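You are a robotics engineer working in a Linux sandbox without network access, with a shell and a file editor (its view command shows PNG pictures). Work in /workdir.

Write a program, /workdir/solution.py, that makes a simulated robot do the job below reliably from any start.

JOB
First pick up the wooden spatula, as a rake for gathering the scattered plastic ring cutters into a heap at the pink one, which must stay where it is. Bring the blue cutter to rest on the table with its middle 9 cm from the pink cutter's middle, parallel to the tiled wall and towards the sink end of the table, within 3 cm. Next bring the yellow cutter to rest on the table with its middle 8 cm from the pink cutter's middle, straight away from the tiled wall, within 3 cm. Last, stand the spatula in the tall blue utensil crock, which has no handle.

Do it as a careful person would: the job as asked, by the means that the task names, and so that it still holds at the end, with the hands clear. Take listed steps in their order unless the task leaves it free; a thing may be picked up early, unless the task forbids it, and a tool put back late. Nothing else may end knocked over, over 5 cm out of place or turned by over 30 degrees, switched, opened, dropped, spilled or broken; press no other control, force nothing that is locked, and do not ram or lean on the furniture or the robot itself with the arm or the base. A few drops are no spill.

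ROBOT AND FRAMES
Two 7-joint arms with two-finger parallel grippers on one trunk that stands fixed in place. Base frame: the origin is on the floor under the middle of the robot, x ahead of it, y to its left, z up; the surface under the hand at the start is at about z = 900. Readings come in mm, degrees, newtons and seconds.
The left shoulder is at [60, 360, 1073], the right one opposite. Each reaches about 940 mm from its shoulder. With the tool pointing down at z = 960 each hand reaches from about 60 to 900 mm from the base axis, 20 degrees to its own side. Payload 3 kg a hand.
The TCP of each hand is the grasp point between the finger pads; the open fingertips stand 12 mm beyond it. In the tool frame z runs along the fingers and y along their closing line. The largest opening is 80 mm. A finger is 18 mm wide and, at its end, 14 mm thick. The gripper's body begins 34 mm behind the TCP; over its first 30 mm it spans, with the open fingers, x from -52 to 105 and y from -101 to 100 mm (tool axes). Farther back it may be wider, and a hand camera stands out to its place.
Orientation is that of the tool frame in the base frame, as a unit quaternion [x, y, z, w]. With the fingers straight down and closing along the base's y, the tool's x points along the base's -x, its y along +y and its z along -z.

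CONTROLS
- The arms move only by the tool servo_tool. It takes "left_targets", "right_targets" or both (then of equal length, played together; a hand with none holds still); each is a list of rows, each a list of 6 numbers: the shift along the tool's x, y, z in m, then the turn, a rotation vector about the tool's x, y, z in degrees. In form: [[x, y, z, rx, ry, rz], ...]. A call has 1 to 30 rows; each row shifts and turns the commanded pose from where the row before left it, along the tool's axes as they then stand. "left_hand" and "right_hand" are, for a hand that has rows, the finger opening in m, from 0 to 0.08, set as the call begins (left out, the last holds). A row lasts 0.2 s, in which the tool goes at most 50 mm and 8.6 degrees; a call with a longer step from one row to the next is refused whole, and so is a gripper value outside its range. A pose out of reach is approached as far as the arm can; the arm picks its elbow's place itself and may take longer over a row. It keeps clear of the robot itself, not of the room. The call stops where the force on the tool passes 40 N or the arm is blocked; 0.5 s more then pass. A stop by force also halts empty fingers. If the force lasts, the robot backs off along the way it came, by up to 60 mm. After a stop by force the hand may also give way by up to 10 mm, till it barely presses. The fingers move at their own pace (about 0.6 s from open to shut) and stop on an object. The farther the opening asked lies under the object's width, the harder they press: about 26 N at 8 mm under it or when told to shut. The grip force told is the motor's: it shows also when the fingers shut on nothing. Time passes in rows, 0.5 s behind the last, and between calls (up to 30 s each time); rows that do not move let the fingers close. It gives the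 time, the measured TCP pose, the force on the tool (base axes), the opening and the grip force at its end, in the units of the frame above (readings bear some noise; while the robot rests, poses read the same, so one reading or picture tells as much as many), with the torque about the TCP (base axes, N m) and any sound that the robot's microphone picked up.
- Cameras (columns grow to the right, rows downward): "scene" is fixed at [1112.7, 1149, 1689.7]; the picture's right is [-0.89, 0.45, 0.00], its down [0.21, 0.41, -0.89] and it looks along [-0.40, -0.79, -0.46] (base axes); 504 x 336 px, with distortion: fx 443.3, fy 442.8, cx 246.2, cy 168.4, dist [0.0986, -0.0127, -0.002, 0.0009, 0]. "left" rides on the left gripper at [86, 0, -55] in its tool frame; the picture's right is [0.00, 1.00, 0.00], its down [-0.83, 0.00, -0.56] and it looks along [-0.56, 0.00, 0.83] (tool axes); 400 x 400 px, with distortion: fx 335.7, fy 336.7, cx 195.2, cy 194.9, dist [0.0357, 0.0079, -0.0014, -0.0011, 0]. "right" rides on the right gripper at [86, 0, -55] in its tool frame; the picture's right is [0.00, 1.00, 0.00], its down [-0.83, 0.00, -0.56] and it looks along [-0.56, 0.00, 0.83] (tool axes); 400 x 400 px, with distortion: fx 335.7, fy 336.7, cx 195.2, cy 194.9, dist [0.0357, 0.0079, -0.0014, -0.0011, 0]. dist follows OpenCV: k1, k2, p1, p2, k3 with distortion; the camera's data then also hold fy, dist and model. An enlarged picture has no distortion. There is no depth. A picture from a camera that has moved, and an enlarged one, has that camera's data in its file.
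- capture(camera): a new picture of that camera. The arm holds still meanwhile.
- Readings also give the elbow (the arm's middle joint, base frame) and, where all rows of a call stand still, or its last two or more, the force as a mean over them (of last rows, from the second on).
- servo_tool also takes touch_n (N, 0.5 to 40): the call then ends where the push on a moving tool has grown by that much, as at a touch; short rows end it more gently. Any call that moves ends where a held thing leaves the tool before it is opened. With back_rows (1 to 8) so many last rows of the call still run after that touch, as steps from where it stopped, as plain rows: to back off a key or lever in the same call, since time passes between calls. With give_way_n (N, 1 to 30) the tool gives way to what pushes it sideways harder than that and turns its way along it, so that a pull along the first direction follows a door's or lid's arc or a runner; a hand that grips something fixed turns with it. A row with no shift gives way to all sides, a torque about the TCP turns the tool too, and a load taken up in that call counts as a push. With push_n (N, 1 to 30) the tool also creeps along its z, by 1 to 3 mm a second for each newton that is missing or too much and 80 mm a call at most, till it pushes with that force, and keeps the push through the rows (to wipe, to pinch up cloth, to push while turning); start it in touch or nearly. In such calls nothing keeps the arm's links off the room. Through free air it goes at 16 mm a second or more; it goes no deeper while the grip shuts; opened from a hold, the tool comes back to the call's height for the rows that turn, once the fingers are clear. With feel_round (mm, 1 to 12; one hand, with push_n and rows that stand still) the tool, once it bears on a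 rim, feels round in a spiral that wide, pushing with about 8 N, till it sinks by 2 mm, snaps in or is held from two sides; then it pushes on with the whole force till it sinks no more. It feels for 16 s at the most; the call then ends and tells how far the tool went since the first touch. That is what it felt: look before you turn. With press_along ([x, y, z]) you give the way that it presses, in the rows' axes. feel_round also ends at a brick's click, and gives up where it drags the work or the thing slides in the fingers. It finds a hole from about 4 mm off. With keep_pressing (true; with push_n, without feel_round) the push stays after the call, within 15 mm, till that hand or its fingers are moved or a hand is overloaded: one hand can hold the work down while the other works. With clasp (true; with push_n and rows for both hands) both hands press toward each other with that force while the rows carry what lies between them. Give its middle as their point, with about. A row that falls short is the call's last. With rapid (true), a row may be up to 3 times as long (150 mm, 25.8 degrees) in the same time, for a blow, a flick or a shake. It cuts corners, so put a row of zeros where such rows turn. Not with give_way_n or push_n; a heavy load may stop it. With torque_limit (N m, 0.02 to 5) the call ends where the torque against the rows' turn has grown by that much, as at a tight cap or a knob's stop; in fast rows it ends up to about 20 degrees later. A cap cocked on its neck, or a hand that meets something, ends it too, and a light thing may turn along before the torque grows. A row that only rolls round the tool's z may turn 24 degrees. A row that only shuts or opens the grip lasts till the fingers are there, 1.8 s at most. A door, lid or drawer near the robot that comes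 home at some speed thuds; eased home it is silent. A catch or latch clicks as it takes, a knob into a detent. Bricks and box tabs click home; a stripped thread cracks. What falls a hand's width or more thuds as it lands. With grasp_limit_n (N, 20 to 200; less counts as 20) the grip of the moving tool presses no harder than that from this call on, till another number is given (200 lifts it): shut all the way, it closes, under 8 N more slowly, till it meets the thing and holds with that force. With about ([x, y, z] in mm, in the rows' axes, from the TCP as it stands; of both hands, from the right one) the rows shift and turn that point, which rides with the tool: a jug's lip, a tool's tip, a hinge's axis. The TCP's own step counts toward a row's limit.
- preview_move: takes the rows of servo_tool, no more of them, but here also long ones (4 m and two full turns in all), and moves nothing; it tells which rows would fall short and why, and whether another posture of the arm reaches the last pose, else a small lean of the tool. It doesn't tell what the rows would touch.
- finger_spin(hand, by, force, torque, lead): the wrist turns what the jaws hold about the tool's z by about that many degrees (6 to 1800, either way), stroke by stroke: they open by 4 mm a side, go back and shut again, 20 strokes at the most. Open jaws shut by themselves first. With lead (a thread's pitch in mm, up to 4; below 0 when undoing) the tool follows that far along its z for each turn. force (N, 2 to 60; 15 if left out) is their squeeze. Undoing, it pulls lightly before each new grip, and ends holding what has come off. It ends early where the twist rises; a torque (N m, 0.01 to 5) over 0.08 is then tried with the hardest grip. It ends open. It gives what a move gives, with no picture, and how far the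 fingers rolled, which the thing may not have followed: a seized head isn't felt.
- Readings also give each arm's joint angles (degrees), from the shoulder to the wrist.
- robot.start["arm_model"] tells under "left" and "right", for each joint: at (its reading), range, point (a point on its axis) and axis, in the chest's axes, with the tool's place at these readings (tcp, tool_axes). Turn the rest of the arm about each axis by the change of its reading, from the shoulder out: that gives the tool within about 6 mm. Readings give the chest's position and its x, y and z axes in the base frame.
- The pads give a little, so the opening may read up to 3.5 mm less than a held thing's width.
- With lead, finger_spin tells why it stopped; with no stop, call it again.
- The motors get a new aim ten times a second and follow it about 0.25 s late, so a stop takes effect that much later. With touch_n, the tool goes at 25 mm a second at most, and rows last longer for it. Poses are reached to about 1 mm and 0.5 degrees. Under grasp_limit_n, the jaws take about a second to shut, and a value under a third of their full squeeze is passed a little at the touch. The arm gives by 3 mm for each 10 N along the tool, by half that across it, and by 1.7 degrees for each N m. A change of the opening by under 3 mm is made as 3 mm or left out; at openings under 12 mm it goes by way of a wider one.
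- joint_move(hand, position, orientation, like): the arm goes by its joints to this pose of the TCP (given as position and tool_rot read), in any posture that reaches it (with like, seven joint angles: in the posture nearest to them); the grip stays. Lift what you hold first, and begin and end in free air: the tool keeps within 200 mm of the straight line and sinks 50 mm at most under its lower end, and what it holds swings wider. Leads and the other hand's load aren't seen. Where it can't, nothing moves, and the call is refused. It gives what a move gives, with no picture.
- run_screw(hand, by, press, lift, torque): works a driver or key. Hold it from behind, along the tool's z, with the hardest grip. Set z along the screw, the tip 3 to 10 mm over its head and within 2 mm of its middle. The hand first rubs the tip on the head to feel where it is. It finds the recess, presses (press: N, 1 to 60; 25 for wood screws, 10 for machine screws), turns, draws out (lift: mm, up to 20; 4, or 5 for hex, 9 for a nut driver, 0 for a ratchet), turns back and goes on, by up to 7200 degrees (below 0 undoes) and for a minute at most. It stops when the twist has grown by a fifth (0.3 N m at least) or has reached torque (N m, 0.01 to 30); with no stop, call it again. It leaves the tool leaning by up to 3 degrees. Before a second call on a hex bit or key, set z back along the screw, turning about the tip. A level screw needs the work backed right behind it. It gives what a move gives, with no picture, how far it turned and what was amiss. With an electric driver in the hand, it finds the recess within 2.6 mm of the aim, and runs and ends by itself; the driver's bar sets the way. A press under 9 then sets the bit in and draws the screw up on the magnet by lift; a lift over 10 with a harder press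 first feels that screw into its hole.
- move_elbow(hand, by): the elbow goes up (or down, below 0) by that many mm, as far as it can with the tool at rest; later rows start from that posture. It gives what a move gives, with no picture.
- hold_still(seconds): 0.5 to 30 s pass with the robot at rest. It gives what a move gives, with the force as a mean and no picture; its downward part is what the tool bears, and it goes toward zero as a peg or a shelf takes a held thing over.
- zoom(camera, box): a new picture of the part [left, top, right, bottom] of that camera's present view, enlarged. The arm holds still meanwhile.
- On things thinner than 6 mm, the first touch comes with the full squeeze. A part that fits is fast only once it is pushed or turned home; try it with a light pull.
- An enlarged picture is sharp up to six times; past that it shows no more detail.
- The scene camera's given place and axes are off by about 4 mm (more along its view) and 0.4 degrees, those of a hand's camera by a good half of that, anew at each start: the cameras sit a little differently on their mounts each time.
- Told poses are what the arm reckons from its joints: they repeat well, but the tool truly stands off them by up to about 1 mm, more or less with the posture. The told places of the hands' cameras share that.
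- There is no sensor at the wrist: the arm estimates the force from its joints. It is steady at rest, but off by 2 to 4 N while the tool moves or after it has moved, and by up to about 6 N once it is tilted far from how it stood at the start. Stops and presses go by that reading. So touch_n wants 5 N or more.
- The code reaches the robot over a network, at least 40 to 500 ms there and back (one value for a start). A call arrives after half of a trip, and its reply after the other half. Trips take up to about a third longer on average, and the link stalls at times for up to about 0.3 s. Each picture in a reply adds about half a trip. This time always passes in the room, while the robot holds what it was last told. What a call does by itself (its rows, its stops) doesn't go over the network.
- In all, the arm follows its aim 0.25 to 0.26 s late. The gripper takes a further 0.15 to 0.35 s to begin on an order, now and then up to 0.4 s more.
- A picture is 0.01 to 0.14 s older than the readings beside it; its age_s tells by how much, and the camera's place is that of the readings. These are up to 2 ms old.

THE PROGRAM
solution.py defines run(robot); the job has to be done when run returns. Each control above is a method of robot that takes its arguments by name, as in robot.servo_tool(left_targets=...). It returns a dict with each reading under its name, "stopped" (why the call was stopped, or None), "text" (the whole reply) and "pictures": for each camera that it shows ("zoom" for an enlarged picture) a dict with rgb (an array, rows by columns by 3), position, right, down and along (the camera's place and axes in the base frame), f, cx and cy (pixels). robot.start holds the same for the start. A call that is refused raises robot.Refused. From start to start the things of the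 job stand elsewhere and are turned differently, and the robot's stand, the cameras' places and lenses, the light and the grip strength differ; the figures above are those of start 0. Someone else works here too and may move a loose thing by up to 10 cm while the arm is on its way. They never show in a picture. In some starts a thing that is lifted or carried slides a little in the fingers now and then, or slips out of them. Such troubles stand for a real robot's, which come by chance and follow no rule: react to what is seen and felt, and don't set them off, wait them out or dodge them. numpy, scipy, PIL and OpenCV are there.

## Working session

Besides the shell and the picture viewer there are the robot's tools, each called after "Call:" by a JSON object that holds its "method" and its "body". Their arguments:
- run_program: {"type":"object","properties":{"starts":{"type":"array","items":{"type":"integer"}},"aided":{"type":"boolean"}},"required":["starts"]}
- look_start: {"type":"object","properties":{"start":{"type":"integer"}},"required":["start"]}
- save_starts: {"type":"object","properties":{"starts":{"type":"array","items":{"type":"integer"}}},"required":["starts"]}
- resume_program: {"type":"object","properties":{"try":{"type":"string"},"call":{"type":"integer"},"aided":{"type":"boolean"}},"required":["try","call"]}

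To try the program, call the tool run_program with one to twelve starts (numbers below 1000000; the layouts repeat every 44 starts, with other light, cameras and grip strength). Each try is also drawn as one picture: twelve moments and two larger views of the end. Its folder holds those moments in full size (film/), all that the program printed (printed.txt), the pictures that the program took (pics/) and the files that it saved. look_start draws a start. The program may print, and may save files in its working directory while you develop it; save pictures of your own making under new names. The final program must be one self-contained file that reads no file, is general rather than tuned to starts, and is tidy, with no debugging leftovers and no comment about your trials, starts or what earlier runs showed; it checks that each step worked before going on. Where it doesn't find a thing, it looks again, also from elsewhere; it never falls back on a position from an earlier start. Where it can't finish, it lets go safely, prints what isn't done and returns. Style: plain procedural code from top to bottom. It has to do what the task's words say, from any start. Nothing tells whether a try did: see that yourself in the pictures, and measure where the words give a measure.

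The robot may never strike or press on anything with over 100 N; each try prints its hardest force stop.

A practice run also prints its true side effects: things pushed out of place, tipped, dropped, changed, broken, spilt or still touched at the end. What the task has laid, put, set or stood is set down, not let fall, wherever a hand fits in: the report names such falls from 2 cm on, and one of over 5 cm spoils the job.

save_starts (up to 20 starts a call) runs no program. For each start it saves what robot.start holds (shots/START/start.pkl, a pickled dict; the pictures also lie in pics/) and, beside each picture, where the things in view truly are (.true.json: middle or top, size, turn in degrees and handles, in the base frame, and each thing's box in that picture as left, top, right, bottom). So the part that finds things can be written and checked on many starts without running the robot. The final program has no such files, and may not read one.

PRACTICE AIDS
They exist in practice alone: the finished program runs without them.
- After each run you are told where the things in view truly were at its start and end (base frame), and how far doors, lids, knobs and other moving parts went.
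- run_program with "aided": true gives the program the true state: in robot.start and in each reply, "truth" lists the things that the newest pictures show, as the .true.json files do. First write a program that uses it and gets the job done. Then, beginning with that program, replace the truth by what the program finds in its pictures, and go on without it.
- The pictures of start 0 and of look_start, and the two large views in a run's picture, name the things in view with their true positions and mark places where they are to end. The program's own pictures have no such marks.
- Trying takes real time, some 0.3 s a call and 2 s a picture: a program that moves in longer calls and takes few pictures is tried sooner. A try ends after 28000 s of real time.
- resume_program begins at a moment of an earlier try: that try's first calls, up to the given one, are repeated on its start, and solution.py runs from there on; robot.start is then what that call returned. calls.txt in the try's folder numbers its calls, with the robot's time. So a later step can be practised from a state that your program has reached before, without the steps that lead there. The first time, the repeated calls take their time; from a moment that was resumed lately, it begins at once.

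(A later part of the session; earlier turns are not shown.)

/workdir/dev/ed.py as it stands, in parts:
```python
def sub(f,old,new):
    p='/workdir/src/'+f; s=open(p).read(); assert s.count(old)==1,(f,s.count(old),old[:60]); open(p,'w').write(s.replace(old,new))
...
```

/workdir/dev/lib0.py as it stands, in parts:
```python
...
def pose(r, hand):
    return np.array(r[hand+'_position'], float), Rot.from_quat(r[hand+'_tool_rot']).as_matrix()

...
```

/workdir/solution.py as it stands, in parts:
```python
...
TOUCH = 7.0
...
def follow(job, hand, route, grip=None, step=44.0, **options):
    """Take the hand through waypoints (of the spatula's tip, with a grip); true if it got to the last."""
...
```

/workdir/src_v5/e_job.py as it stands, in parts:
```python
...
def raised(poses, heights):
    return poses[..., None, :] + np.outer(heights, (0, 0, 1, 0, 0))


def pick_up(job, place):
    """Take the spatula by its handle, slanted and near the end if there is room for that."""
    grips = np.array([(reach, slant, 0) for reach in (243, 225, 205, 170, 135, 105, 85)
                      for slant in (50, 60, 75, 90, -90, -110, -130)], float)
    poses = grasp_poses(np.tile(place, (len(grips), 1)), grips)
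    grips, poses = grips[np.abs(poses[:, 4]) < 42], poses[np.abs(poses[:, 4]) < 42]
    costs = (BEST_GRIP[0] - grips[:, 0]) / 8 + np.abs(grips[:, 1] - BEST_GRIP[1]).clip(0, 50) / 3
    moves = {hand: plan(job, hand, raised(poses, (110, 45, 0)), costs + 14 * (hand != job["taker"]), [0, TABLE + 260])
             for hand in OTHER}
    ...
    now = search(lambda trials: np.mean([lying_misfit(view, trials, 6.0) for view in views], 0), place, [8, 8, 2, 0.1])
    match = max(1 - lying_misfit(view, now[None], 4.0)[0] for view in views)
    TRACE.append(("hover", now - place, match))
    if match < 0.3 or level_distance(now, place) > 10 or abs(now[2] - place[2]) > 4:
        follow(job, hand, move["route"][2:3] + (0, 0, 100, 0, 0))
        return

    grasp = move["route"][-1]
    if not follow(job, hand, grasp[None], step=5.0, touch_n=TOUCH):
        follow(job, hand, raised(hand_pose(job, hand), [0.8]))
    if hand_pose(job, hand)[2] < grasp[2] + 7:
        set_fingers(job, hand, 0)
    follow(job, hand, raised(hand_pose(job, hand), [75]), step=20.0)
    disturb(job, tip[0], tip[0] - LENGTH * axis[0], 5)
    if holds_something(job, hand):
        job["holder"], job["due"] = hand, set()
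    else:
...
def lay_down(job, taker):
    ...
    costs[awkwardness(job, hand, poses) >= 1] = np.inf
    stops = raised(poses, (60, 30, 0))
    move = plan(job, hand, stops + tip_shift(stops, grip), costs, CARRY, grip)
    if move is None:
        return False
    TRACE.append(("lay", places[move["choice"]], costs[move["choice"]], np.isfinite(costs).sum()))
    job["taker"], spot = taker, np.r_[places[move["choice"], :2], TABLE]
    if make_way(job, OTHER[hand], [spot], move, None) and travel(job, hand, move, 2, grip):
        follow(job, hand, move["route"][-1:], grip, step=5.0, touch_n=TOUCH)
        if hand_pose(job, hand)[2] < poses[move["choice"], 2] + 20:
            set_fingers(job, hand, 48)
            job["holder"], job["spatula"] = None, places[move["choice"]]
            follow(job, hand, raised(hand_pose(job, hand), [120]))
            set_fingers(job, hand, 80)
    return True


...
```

```bash
cd /workdir && python3 - <<'E'
import sys; sys.path.insert(0,'dev')
from ed import sub
sub('src/e_job.py','''def pick_up(job, place):''','''def touch_down(job, hand, pose, grip=None):
    """Bring the fingertips down to the counter, very slowly at the last; false if something is in the way."""
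    return (follow(job, hand, raised(pose, [8]), grip, step=5.0, touch_n=TOUCH)
            and follow(job, hand, pose[None], grip, step=1.5, touch_n=TOUCH))


def pick_up(job, place):''')
sub('src/e_job.py','''    if not follow(job, hand, grasp[None], step=5.0, touch_n=TOUCH):''','''    if not touch_down(job, hand, grasp):''')
sub('src/e_job.py','''        follow(job, hand, move["route"][-1:], grip, step=5.0, touch_n=TOUCH)
''','''        touch_down(job, hand, move["route"][-1], grip)
''')
E
diff -r src src_v5; python3 dev/build.py final && cp solution.py dev/final_v3.py && awk 'length>120' solution.py; grep -c TRACE solution.py
```

```text
1468 lines
0Traceback (most recent call last):
  File "<stdin>", line 3, in <module>
  File "/workdir/dev/ed.py", line 2, in sub
    p='/workdir/src/'+f; s=open(p).read(); assert s.count(old)==1,(f,s.count(old),old[:60]); open(p,'w').write(s.replace(old,new))
                           ~~~~^^^
FileNotFoundError: [Errno 2] No such file or directory: '/workdir/src/src/e_job.py'
```

```bash
cd /workdir && python3 - <<'E'
import sys; sys.path.insert(0,'dev')
from ed import sub
sub('e_job.py','''def pick_up(job, place):''','''def touch_down(job, hand, pose, grip=None):
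    """Bring the fingertips down to the counter, very slowly at the last; false if something is in the way."""
    return (follow(job, hand, raised(pose, [8]), grip, step=5.0, touch_n=TOUCH)
            and follow(job, hand, pose[None], grip, step=1.5, touch_n=TOUCH))


def pick_up(job, place):''')
sub('e_job.py','''    if not follow(job, hand, grasp[None], step=5.0, touch_n=TOUCH):''','''    if not touch_down(job, hand, grasp):''')
sub('e_job.py','''        follow(job, hand, move["route"][-1:], grip, step=5.0, touch_n=TOUCH)
''','''        touch_down(job, hand, move["route"][-1], grip)
''')
E
diff -r src src_v5; python3 dev/build.py final && cp solution.py dev/final_v3.py && awk 'length>120' solution.py; grep -c TRACE solution.py; cmp dev/final_v2.py dev/final_v3.py
```

```text
diff -r src/e_job.py src_v5/e_job.py
20,25d19
< def touch_down(job, hand, pose, grip=None):
<     """Bring the fingertips down to the counter, very slowly at the last; false if something is in the way."""
<     return (follow(job, hand, raised(pose, [8]), grip, step=5.0, touch_n=TOUCH)
<             and follow(job, hand, pose[None], grip, step=1.5, touch_n=TOUCH))
< 
< 
56c50
<     if not touch_down(job, hand, grasp):
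---
>     if not follow(job, hand, grasp[None], step=5.0, touch_n=TOUCH):
128c122
<         touch_down(job, hand, move["route"][-1], grip)
---
>         follow(job, hand, move["route"][-1:], grip, step=5.0, touch_n=TOUCH)
1474 lines
0
dev/final_v2.py dev/final_v3.py differ: byte 51662, line 1041
```

Call:
{"method": "run_program", "body": {"starts": [288,289,290,291,292,293,294,295,296,297,298,299]}}

```text
start 288: the program ran to its end; ended at 172 s after 97 calls; force stops 0; side effects: none; picture: runs/039_start288/film.png
truly, at the start (base frame, mm): wooden spatula middle [554.0, 11.0, 906.0], turned 177.0 degrees; round dough cutter middle [582.0, -219.0, 917.0], turned -156.0 degrees; table right end top [990.0, -210.0, 900.0], turned -90.0 degrees; small dough cutter middle [676.0, -315.0, 917.0], turned -173.0 degrees; table front strip top [545.0, 450.0, 900.0], turned -90.0 degrees; utensil crock middle [589.0, 443.0, 980.0], turned -157.0 degrees
truly, at the end (base frame, mm): wooden spatula middle [590.0, 399.0, 1048.0], turned 91.0 degrees; round dough cutter middle [694.0, -181.0, 917.0], turned -165.0 degrees; table right end top [990.0, -210.0, 900.0], turned -90.0 degrees; small dough cutter middle [613.0, -92.0, 917.0], turned -153.0 degrees; table front strip top [545.0, 450.0, 900.0], turned -90.0 degrees; utensil crock middle [589.0, 443.0, 980.0], turned -157.0 degrees
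truly, parts that move: kettle lid turns from 0 (shut) to 82 (open) degrees: -0 at the start, -0 to -0 on the way, -0 at the end
Done: the pink cutter is 1 mm from its place.
Done: the blue cutter is 1 mm from its place.
Done: the yellow cutter is 5 mm from its place.
Done: the spatula stands in the crock.

start 289: the program ran to its end; ended at 198 s after 112 calls; force stops 0; side effects: none; picture: runs/039_start289/film.png
truly, at the start (base frame, mm): wooden spatula middle [385.0, 45.0, 906.0], turned -2.0 degrees; round dough cutter middle [339.0, -295.0, 917.0], turned -169.0 degrees; table right end top [840.0, -260.0, 900.0], turned -90.0 degrees; small dough cutter middle [569.0, -412.0, 917.0], turned -77.0 degrees; table front strip top [395.0, 400.0, 900.0], turned -90.0 degrees; utensil crock middle [453.0, 398.0, 980.0], turned 110.0 degrees; large dough cutter middle [565.0, -71.0, 917.0], turned -90.0 degrees; dough round middle [634.0, 286.0, 905.0]; dough scrap middle [602.0, 305.0, 904.0]
truly, at the end (base frame, mm): wooden spatula middle [466.0, 359.0, 1043.0], turned 107.0 degrees; round dough cutter middle [560.0, -170.0, 917.0], turned 170.0 degrees; table right end top [840.0, -260.0, 900.0], turned -90.0 degrees; small dough cutter middle [479.0, -76.0, 917.0], turned -46.0 degrees; table front strip top [395.0, 400.0, 900.0], turned -90.0 degrees; utensil crock middle [453.0, 398.0, 980.0], turned 110.0 degrees
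truly, parts that move: right table cupboard door turns from 0 (shut) to 108 (open) degrees: 0 at the start, 0 to 0 on the way, 0 at the end; kettle switch turns from 0 (shut) to 14 (open) degrees: 0 at the start, 0 to 0 on the way, 0 at the end; kettle lid turns from 0 (shut) to 82 (open) degrees: -0 at the start, -0 to -0 on the way, -0 at the end
Done: the pink cutter is 2 mm from its place.
Done: the blue cutter is 10 mm from its place.
Done: the yellow cutter is 7 mm from its place.
Done: the spatula stands in the crock.

start 290: the program ran to its end; ended at 214 s after 116 calls; force stops 0; side effects: none; picture: runs/039_start290/film.png
truly, at the start (base frame, mm): wooden spatula middle [579.0, 231.0, 906.0], turned -128.0 degrees; round dough cutter middle [554.0, -105.0, 917.0], turned -19.0 degrees; table right end top [834.0, -283.0, 900.0], turned -135.0 degrees; small dough cutter middle [482.0, -234.0, 917.0], turned 145.0 degrees; table front strip top [986.0, 499.0, 900.0], turned -135.0 degrees; utensil crock middle [774.0, 184.0, 980.0], turned 153.0 degrees
truly, at the end (base frame, mm): wooden spatula middle [779.0, 150.0, 1036.0], turned 106.0 degrees; round dough cutter middle [683.0, -46.0, 917.0], turned -11.0 degrees; table right end top [834.0, -283.0, 900.0], turned -135.0 degrees; small dough cutter middle [687.0, 76.0, 917.0], turned 167.0 degrees; utensil crock middle [774.0, 184.0, 980.0], turned 153.0 degrees
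truly, parts that move: kettle switch turns from 0 (shut) to 14 (open) degrees: 0 at the start, 0 to 0 on the way, 0 at the end; kettle lid turns from 0 (shut) to 82 (open) degrees: -0 at the start, -0 to -0 on the way, -0 at the end
Done: the pink cutter is 4 mm from its place.
Done: the blue cutter is 5 mm from its place.
Done: the yellow cutter is 5 mm from its place.
Done: the spatula stands in the crock.

start 291: the program ran to its end; ended at 237 s after 141 calls; force stops 0; side effects: none; picture: runs/039_start291/film.png
truly, at the start (base frame, mm): wooden spatula middle [721.0, 198.0, 906.0], turned -43.0 degrees; round dough cutter middle [597.0, -81.0, 917.0], turned 70.0 degrees; table right end top [870.0, -318.0, 900.0], turned -135.0 degrees; small dough cutter middle [532.0, -266.0, 917.0], turned 63.0 degrees; table front strip top [1022.0, 463.0, 900.0], turned -135.0 degrees; utensil crock middle [905.0, 243.0, 980.0], turned -119.0 degrees
truly, at the end (base frame, mm): wooden spatula middle [868.0, 221.0, 1046.0], turned 32.0 degrees; round dough cutter middle [641.0, -155.0, 917.0], turned 67.0 degrees; table right end top [870.0, -318.0, 900.0], turned -135.0 degrees; small dough cutter middle [650.0, -42.0, 917.0], turned 84.0 degrees; table front strip top [1022.0, 463.0, 900.0], turned -135.0 degrees; utensil crock middle [905.0, 243.0, 980.0], turned -119.0 degrees
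truly, parts that move: right table cupboard door turns from 0 (shut) to 108 (open) degrees: 0 at the start, 0 to 0 on the way, 0 at the end; pan cupboard door turns from 0 (shut) to 108 (open) degrees: 0 at the start, 0 to 0 on the way, 0 at the end
Done: the pink cutter is 1 mm from its place.
Done: the blue cutter is 8 mm from its place.
Done: the yellow cutter is 4 mm from its place.
Done: the spatula stands in the crock.

start 292: the program ran to its end; ended at 407 s after 199 calls; force stops 0; side effects: none; picture: runs/039_start292/film.png
truly, at the start (base frame, mm): wooden spatula middle [699.0, -13.0, 906.0], turned -24.0 degrees; round dough cutter middle [331.0, -100.0, 917.0], turned 154.0 degrees; table right end top [834.0, -354.0, 900.0], turned -135.0 degrees; small dough cutter middle [474.0, -276.0, 917.0], turned 130.0 degrees; table front strip top [986.0, 428.0, 900.0], turned -135.0 degrees; utensil crock middle [849.0, 379.0, 980.0], turned 136.0 degrees; large dough cutter middle [618.0, -141.0, 917.0], turned -135.0 degrees
truly, at the end (base frame, mm): wooden spatula middle [832.0, 343.0, 1042.0], turned 63.0 degrees; round dough cutter middle [553.0, -200.0, 917.0], turned 166.0 degrees; table right end top [834.0, -354.0, 900.0], turned -135.0 degrees; small dough cutter middle [558.0, -82.0, 917.0], turned 120.0 degrees; table front strip top [986.0, 428.0, 900.0], turned -135.0 degrees; utensil crock middle [849.0, 379.0, 980.0], turned 136.0 degrees
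truly, parts that move: kettle switch turns from 0 (shut) to 14 (open) degrees: 0 at the start, 0 to 0 on the way, 0 at the end; pan cupboard door turns from 0 (shut) to 108 (open) degrees: 0 at the start, 0 to 0 on the way, 0 at the end; kettle lid turns from 0 (shut) to 82 (open) degrees: -0 at the start, -0 to -0 on the way, -0 at the end
Done: the pink cutter is 1 mm from its place.
Done: the blue cutter is 5 mm from its place.
Done: the yellow cutter is 3 mm from its place.
Done: the spatula stands in the crock.

start 293: the program ran to its end; ended at 224 s after 127 calls; force stops 0; side effects: none; picture: runs/039_start293/film.png
truly, at the start (base frame, mm): wooden spatula middle [539.0, 17.0, 906.0], turned -175.0 degrees; round dough cutter middle [660.0, -305.0, 917.0], turned 173.0 degrees; table right end top [990.0, -310.0, 900.0], turned -90.0 degrees; small dough cutter middle [756.0, -333.0, 917.0], turned -18.0 degrees; table front strip top [545.0, 350.0, 900.0], turned -90.0 degrees; utensil crock middle [507.0, 368.0, 980.0], turned 93.0 degrees
truly, at the end (base frame, mm): wooden spatula middle [515.0, 335.0, 1037.0], turned 106.0 degrees; round dough cutter middle [707.0, -170.0, 917.0], turned 171.0 degrees; table right end top [990.0, -310.0, 900.0], turned -90.0 degrees; small dough cutter middle [618.0, -82.0, 917.0], turned -11.0 degrees; table front strip top [545.0, 350.0, 900.0], turned -90.0 degrees; utensil crock middle [507.0, 368.0, 980.0], turned 93.0 degrees
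truly, parts that move: right table cupboard door turns from 0 (shut) to 108 (open) degrees: 0 at the start, 0 to 0 on the way, 0 at the end; kettle switch turns from 0 (shut) to 14 (open) degrees: 0 at the start, 0 to 0 on the way, 0 at the end; kettle lid turns from 0 (shut) to 82 (open) degrees: -0 at the start, -0 to -0 on the way, -0 at the end
Done: the pink cutter is 0 mm from its place.
Done: the blue cutter is 2 mm from its place.
Done: the yellow cutter is 8 mm from its place.
Done: the spatula stands in the crock.

start 294: the program ran to its end; ended at 244 s after 130 calls; force stops 0; side effects: none; picture: runs/039_start294/film.png
truly, at the start (base frame, mm): wooden spatula middle [514.0, 138.0, 906.0], turned 50.0 degrees; round dough cutter middle [458.0, -146.0, 917.0], turned -145.0 degrees; table right end top [834.0, -283.0, 900.0], turned -135.0 degrees; small dough cutter middle [539.0, -311.0, 917.0], turned -154.0 degrees; utensil crock middle [885.0, 316.0, 980.0], turned -149.0 degrees; wall cupboard light button middle [695.0, -624.0, 1436.0], slid to -0.0 (shut 0.0, open 2.0)
truly, at the end (base frame, mm): wooden spatula middle [855.0, 285.0, 1046.0], turned 46.0 degrees; round dough cutter middle [536.0, -126.0, 917.0], turned -143.0 degrees; table right end top [834.0, -283.0, 900.0], turned -135.0 degrees; small dough cutter middle [554.0, -10.0, 917.0], turned -143.0 degrees; table front strip top [986.0, 499.0, 900.0], turned -135.0 degrees; utensil crock middle [885.0, 316.0, 980.0], turned -149.0 degrees; wall cupboard light button middle [695.0, -624.0, 1436.0], slid to -0.0 (shut 0.0, open 2.0)
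truly, parts that move: wall cupboard light button slides from 0 (shut) to 2 (open) mm: -0 at the start, -0 to -0 on the way, -0 at the end; pan cupboard door turns from 0 (shut) to 108 (open) degrees: 0 at the start, 0 to 0 on the way, 0 at the end; kettle switch turns from 0 (shut) to 14 (open) degrees: 0 at the start, 0 to 0 on the way, 0 at the end; kettle lid turns from 0 (shut) to 82 (open) degrees: -0 at the start, -0 to -0 on the way, -0 at the end
Done: the pink cutter is 1 mm from its place.
Done: the blue cutter is 11 mm from its place.
Done: the yellow cutter is 3 mm from its place.
Done: the spatula stands in the crock.

start 295: the program ran to its end; ended at 371 s after 228 calls; force stops 0; side effects: none; picture: runs/039_start295/film.png
truly, at the start (base frame, mm): wooden spatula middle [418.0, 77.0, 906.0], turned 69.0 degrees; round dough cutter middle [434.0, -140.0, 917.0], turned 104.0 degrees; table right end top [940.0, -160.0, 900.0], turned -90.0 degrees; small dough cutter middle [665.0, -301.0, 917.0], turned 166.0 degrees; table front strip top [495.0, 500.0, 900.0], turned -90.0 degrees; utensil crock middle [457.0, 505.0, 980.0], turned -44.0 degrees; large dough cutter middle [629.0, -24.0, 917.0], turned -90.0 degrees
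truly, at the end (base frame, mm): wooden spatula middle [457.0, 472.0, 1036.0], turned 90.0 degrees; round dough cutter middle [627.0, -116.0, 917.0], turned 102.0 degrees; table right end top [940.0, -160.0, 900.0], turned -90.0 degrees; small dough cutter middle [546.0, -30.0, 917.0], turned -153.0 degrees; table front strip top [495.0, 500.0, 900.0], turned -90.0 degrees; utensil crock middle [457.0, 505.0, 980.0], turned -44.0 degrees
truly, parts that move: kettle lid turns from 0 (shut) to 82 (open) degrees: -0 at the start, -0 to -0 on the way, -0 at the end
The spatula has not come up with the fingers.
The spatula has slipped out of the fingers.
The spatula has slipped out of the fingers.
Done: the pink cutter is 1 mm from its place.
Done: the blue cutter is 2 mm from its place.
Done: the yellow cutter is 6 mm from its place.
Done: the spatula stands in the crock.

start 296: the program ran to its end; ended at 332 s after 198 calls; force stops 0; side effects: none; picture: runs/039_start296/film.png
truly, at the start (base frame, mm): wooden spatula middle [725.0, 181.0, 906.0], turned -43.0 degrees; round dough cutter middle [425.0, -67.0, 917.0], turned -19.0 degrees; table right end top [870.0, -247.0, 900.0], turned -135.0 degrees; small dough cutter middle [598.0, -263.0, 917.0], turned -63.0 degrees; table front strip top [1022.0, 534.0, 900.0], turned -135.0 degrees; utensil crock middle [821.0, 408.0, 980.0], turned 105.0 degrees
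truly, at the end (base frame, mm): wooden spatula middle [811.0, 375.0, 1037.0], turned 75.0 degrees; round dough cutter middle [647.0, -30.0, 917.0], turned -24.0 degrees; table right end top [870.0, -247.0, 900.0], turned -135.0 degrees; small dough cutter middle [659.0, 92.0, 917.0], turned -60.0 degrees; table front strip top [1022.0, 534.0, 900.0], turned -135.0 degrees; utensil crock middle [821.0, 408.0, 980.0], turned 105.0 degrees
truly, parts that move: kettle switch turns from 0 (shut) to 14 (open) degrees: 0 at the start, 0 to 0 on the way, 0 at the end; kettle lid turns from 0 (shut) to 82 (open) degrees: -0 at the start, -0 to -0 on the way, -0 at the end
Done: the pink cutter is 0 mm from its place.
Done: the blue cutter is 6 mm from its place.
Done: the yellow cutter is 4 mm from its place.
Done: the spatula stands in the crock.

start 297: the program ran to its end; ended at 272 s after 140 calls; force stops 0; side effects: none; picture: runs/039_start297/film.png
truly, at the start (base frame, mm): wooden spatula middle [311.0, 88.0, 906.0], turned 59.0 degrees; round dough cutter middle [292.0, -199.0, 917.0], turned -155.0 degrees; table right end top [790.0, -210.0, 900.0], turned -90.0 degrees; small dough cutter middle [641.0, -229.0, 917.0], turned 13.0 degrees; table front strip top [345.0, 450.0, 900.0], turned -90.0 degrees; utensil crock middle [297.0, 447.0, 980.0], turned 126.0 degrees; large dough cutter middle [477.0, 5.0, 917.0], turned -90.0 degrees
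truly, at the end (base frame, mm): wooden spatula middle [336.0, 468.0, 1047.0], turned -151.0 degrees; round dough cutter middle [472.0, -86.0, 917.0], turned -152.0 degrees; table right end top [790.0, -210.0, 900.0], turned -90.0 degrees; small dough cutter middle [396.0, -1.0, 917.0], turned 9.0 degrees; table front strip top [345.0, 450.0, 900.0], turned -90.0 degrees; utensil crock middle [297.0, 447.0, 980.0], turned 126.0 degrees
truly, parts that move: kettle lid turns from 0 (shut) to 82 (open) degrees: -0 at the start, -0 to -0 on the way, -0 at the end; kettle switch turns from 0 (shut) to 14 (open) degrees: 0 at the start, 0 to 0 on the way, 0 at the end
Done: the pink cutter is 1 mm from its place.
Done: the blue cutter is 5 mm from its place.
Done: the yellow cutter is 6 mm from its place.
Done: the spatula stands in the crock.

start 298: the program ran to its end; ended at 343 s after 186 calls; force stops 0; side effects: none; picture: runs/039_start298/film.png
truly, at the start (base frame, mm): wooden spatula middle [709.0, 199.0, 906.0], turned 174.0 degrees; round dough cutter middle [602.0, -30.0, 917.0], turned 115.0 degrees; table right end top [834.0, -354.0, 900.0], turned -135.0 degrees; small dough cutter middle [751.0, -242.0, 917.0], turned -29.0 degrees; table front strip top [986.0, 428.0, 900.0], turned -135.0 degrees; utensil crock middle [850.0, 383.0, 980.0], turned -100.0 degrees
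truly, at the end (base frame, mm): wooden spatula middle [833.0, 350.0, 1040.0], turned 62.0 degrees; round dough cutter middle [739.0, -94.0, 917.0], turned 104.0 degrees; table right end top [834.0, -354.0, 900.0], turned -135.0 degrees; small dough cutter middle [750.0, 29.0, 917.0], turned -7.0 degrees; table front strip top [986.0, 428.0, 900.0], turned -135.0 degrees; utensil crock middle [850.0, 383.0, 980.0], turned -100.0 degrees
truly, parts that move: kettle lid turns from 0 (shut) to 82 (open) degrees: -0 at the start, -0 to -0 on the way, -0 at the end; right table cupboard door turns from 0 (shut) to 108 (open) degrees: 0 at the start, 0 to 0 on the way, 0 at the end; kettle switch turns from 0 (shut) to 14 (open) degrees: 0 at the start, 0 to 0 on the way, 0 at the end; pan cupboard door turns from 0 (shut) to 108 (open) degrees: 0 at the start, 0 to 0 on the way, 0 at the end
Done: the pink cutter is 2 mm from its place.
Done: the blue cutter is 9 mm from its place.
Done: the yellow cutter is 5 mm from its place.
Done: the spatula stands in the crock.

start 299: the program ran to its end; ended at 227 s after 126 calls; force stops 0; side effects: none; picture: runs/039_start299/film.png
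truly, at the start (base frame, mm): wooden spatula middle [511.0, -32.0, 906.0], turned -75.0 degrees; round dough cutter middle [538.0, -367.0, 917.0], turned -95.0 degrees; table right end top [940.0, -360.0, 900.0], turned -90.0 degrees; small dough cutter middle [832.0, -405.0, 917.0], turned 178.0 degrees; table front strip top [495.0, 300.0, 900.0], turned -90.0 degrees; utensil crock middle [567.0, 418.0, 980.0], turned 79.0 degrees; large dough cutter middle [661.0, -122.0, 917.0], turned -90.0 degrees
truly, at the end (base frame, mm): wooden spatula middle [566.0, 385.0, 1036.0], turned 91.0 degrees; round dough cutter middle [660.0, -217.0, 917.0], turned -113.0 degrees; table right end top [940.0, -360.0, 900.0], turned -90.0 degrees; small dough cutter middle [583.0, -125.0, 917.0], turned 180.0 degrees; table front strip top [495.0, 300.0, 900.0], turned -90.0 degrees; utensil crock middle [567.0, 418.0, 980.0], turned 79.0 degrees
truly, parts that move: kettle switch turns from 0 (shut) to 14 (open) degrees: 0 at the start, 0 to 0 on the way, 0 at the end; kettle lid turns from 0 (shut) to 82 (open) degrees: -0 at the start, -0 to -0 on the way, -0 at the end; right table cupboard door turns from 0 (shut) to 108 (open) degrees: 0 at the start, 0 to 0 on the way, 0 at the end
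Done: the pink cutter is 4 mm from its place.
Done: the blue cutter is 6 mm from its place.
Done: the yellow cutter is 4 mm from its place.
Done: the spatula stands in the crock.
```

```bash
cd /workdir && cat > dev/ends2.py <<'E'
import sys,glob
from PIL import Image, ImageDraw
ds=sorted(glob.glob(f'/workdir/runs/{sys.argv[1]}_start*'),key=lambda s:int(s.split('start')[1]))
im=Image.new('RGB',(4*500,3*333))
for i,d in enumerate(ds):
    t=Image.open(d+'/film.png').convert('RGB').crop((20,600,620,1000)).resize((500,333),Image.LANCZOS)
    ImageDraw.Draw(t).text((4,4),d.split('/')[-1],fill=(255,0,0)); im.paste(t,((i%4)*500,(i//4)*333))
im.save(f'/workdir/dev/ends_{sys.argv[1]}.png')
E
python3 dev/ends2.py 039; python3 dev/ends2.py 036
```

```text
(no output)
```

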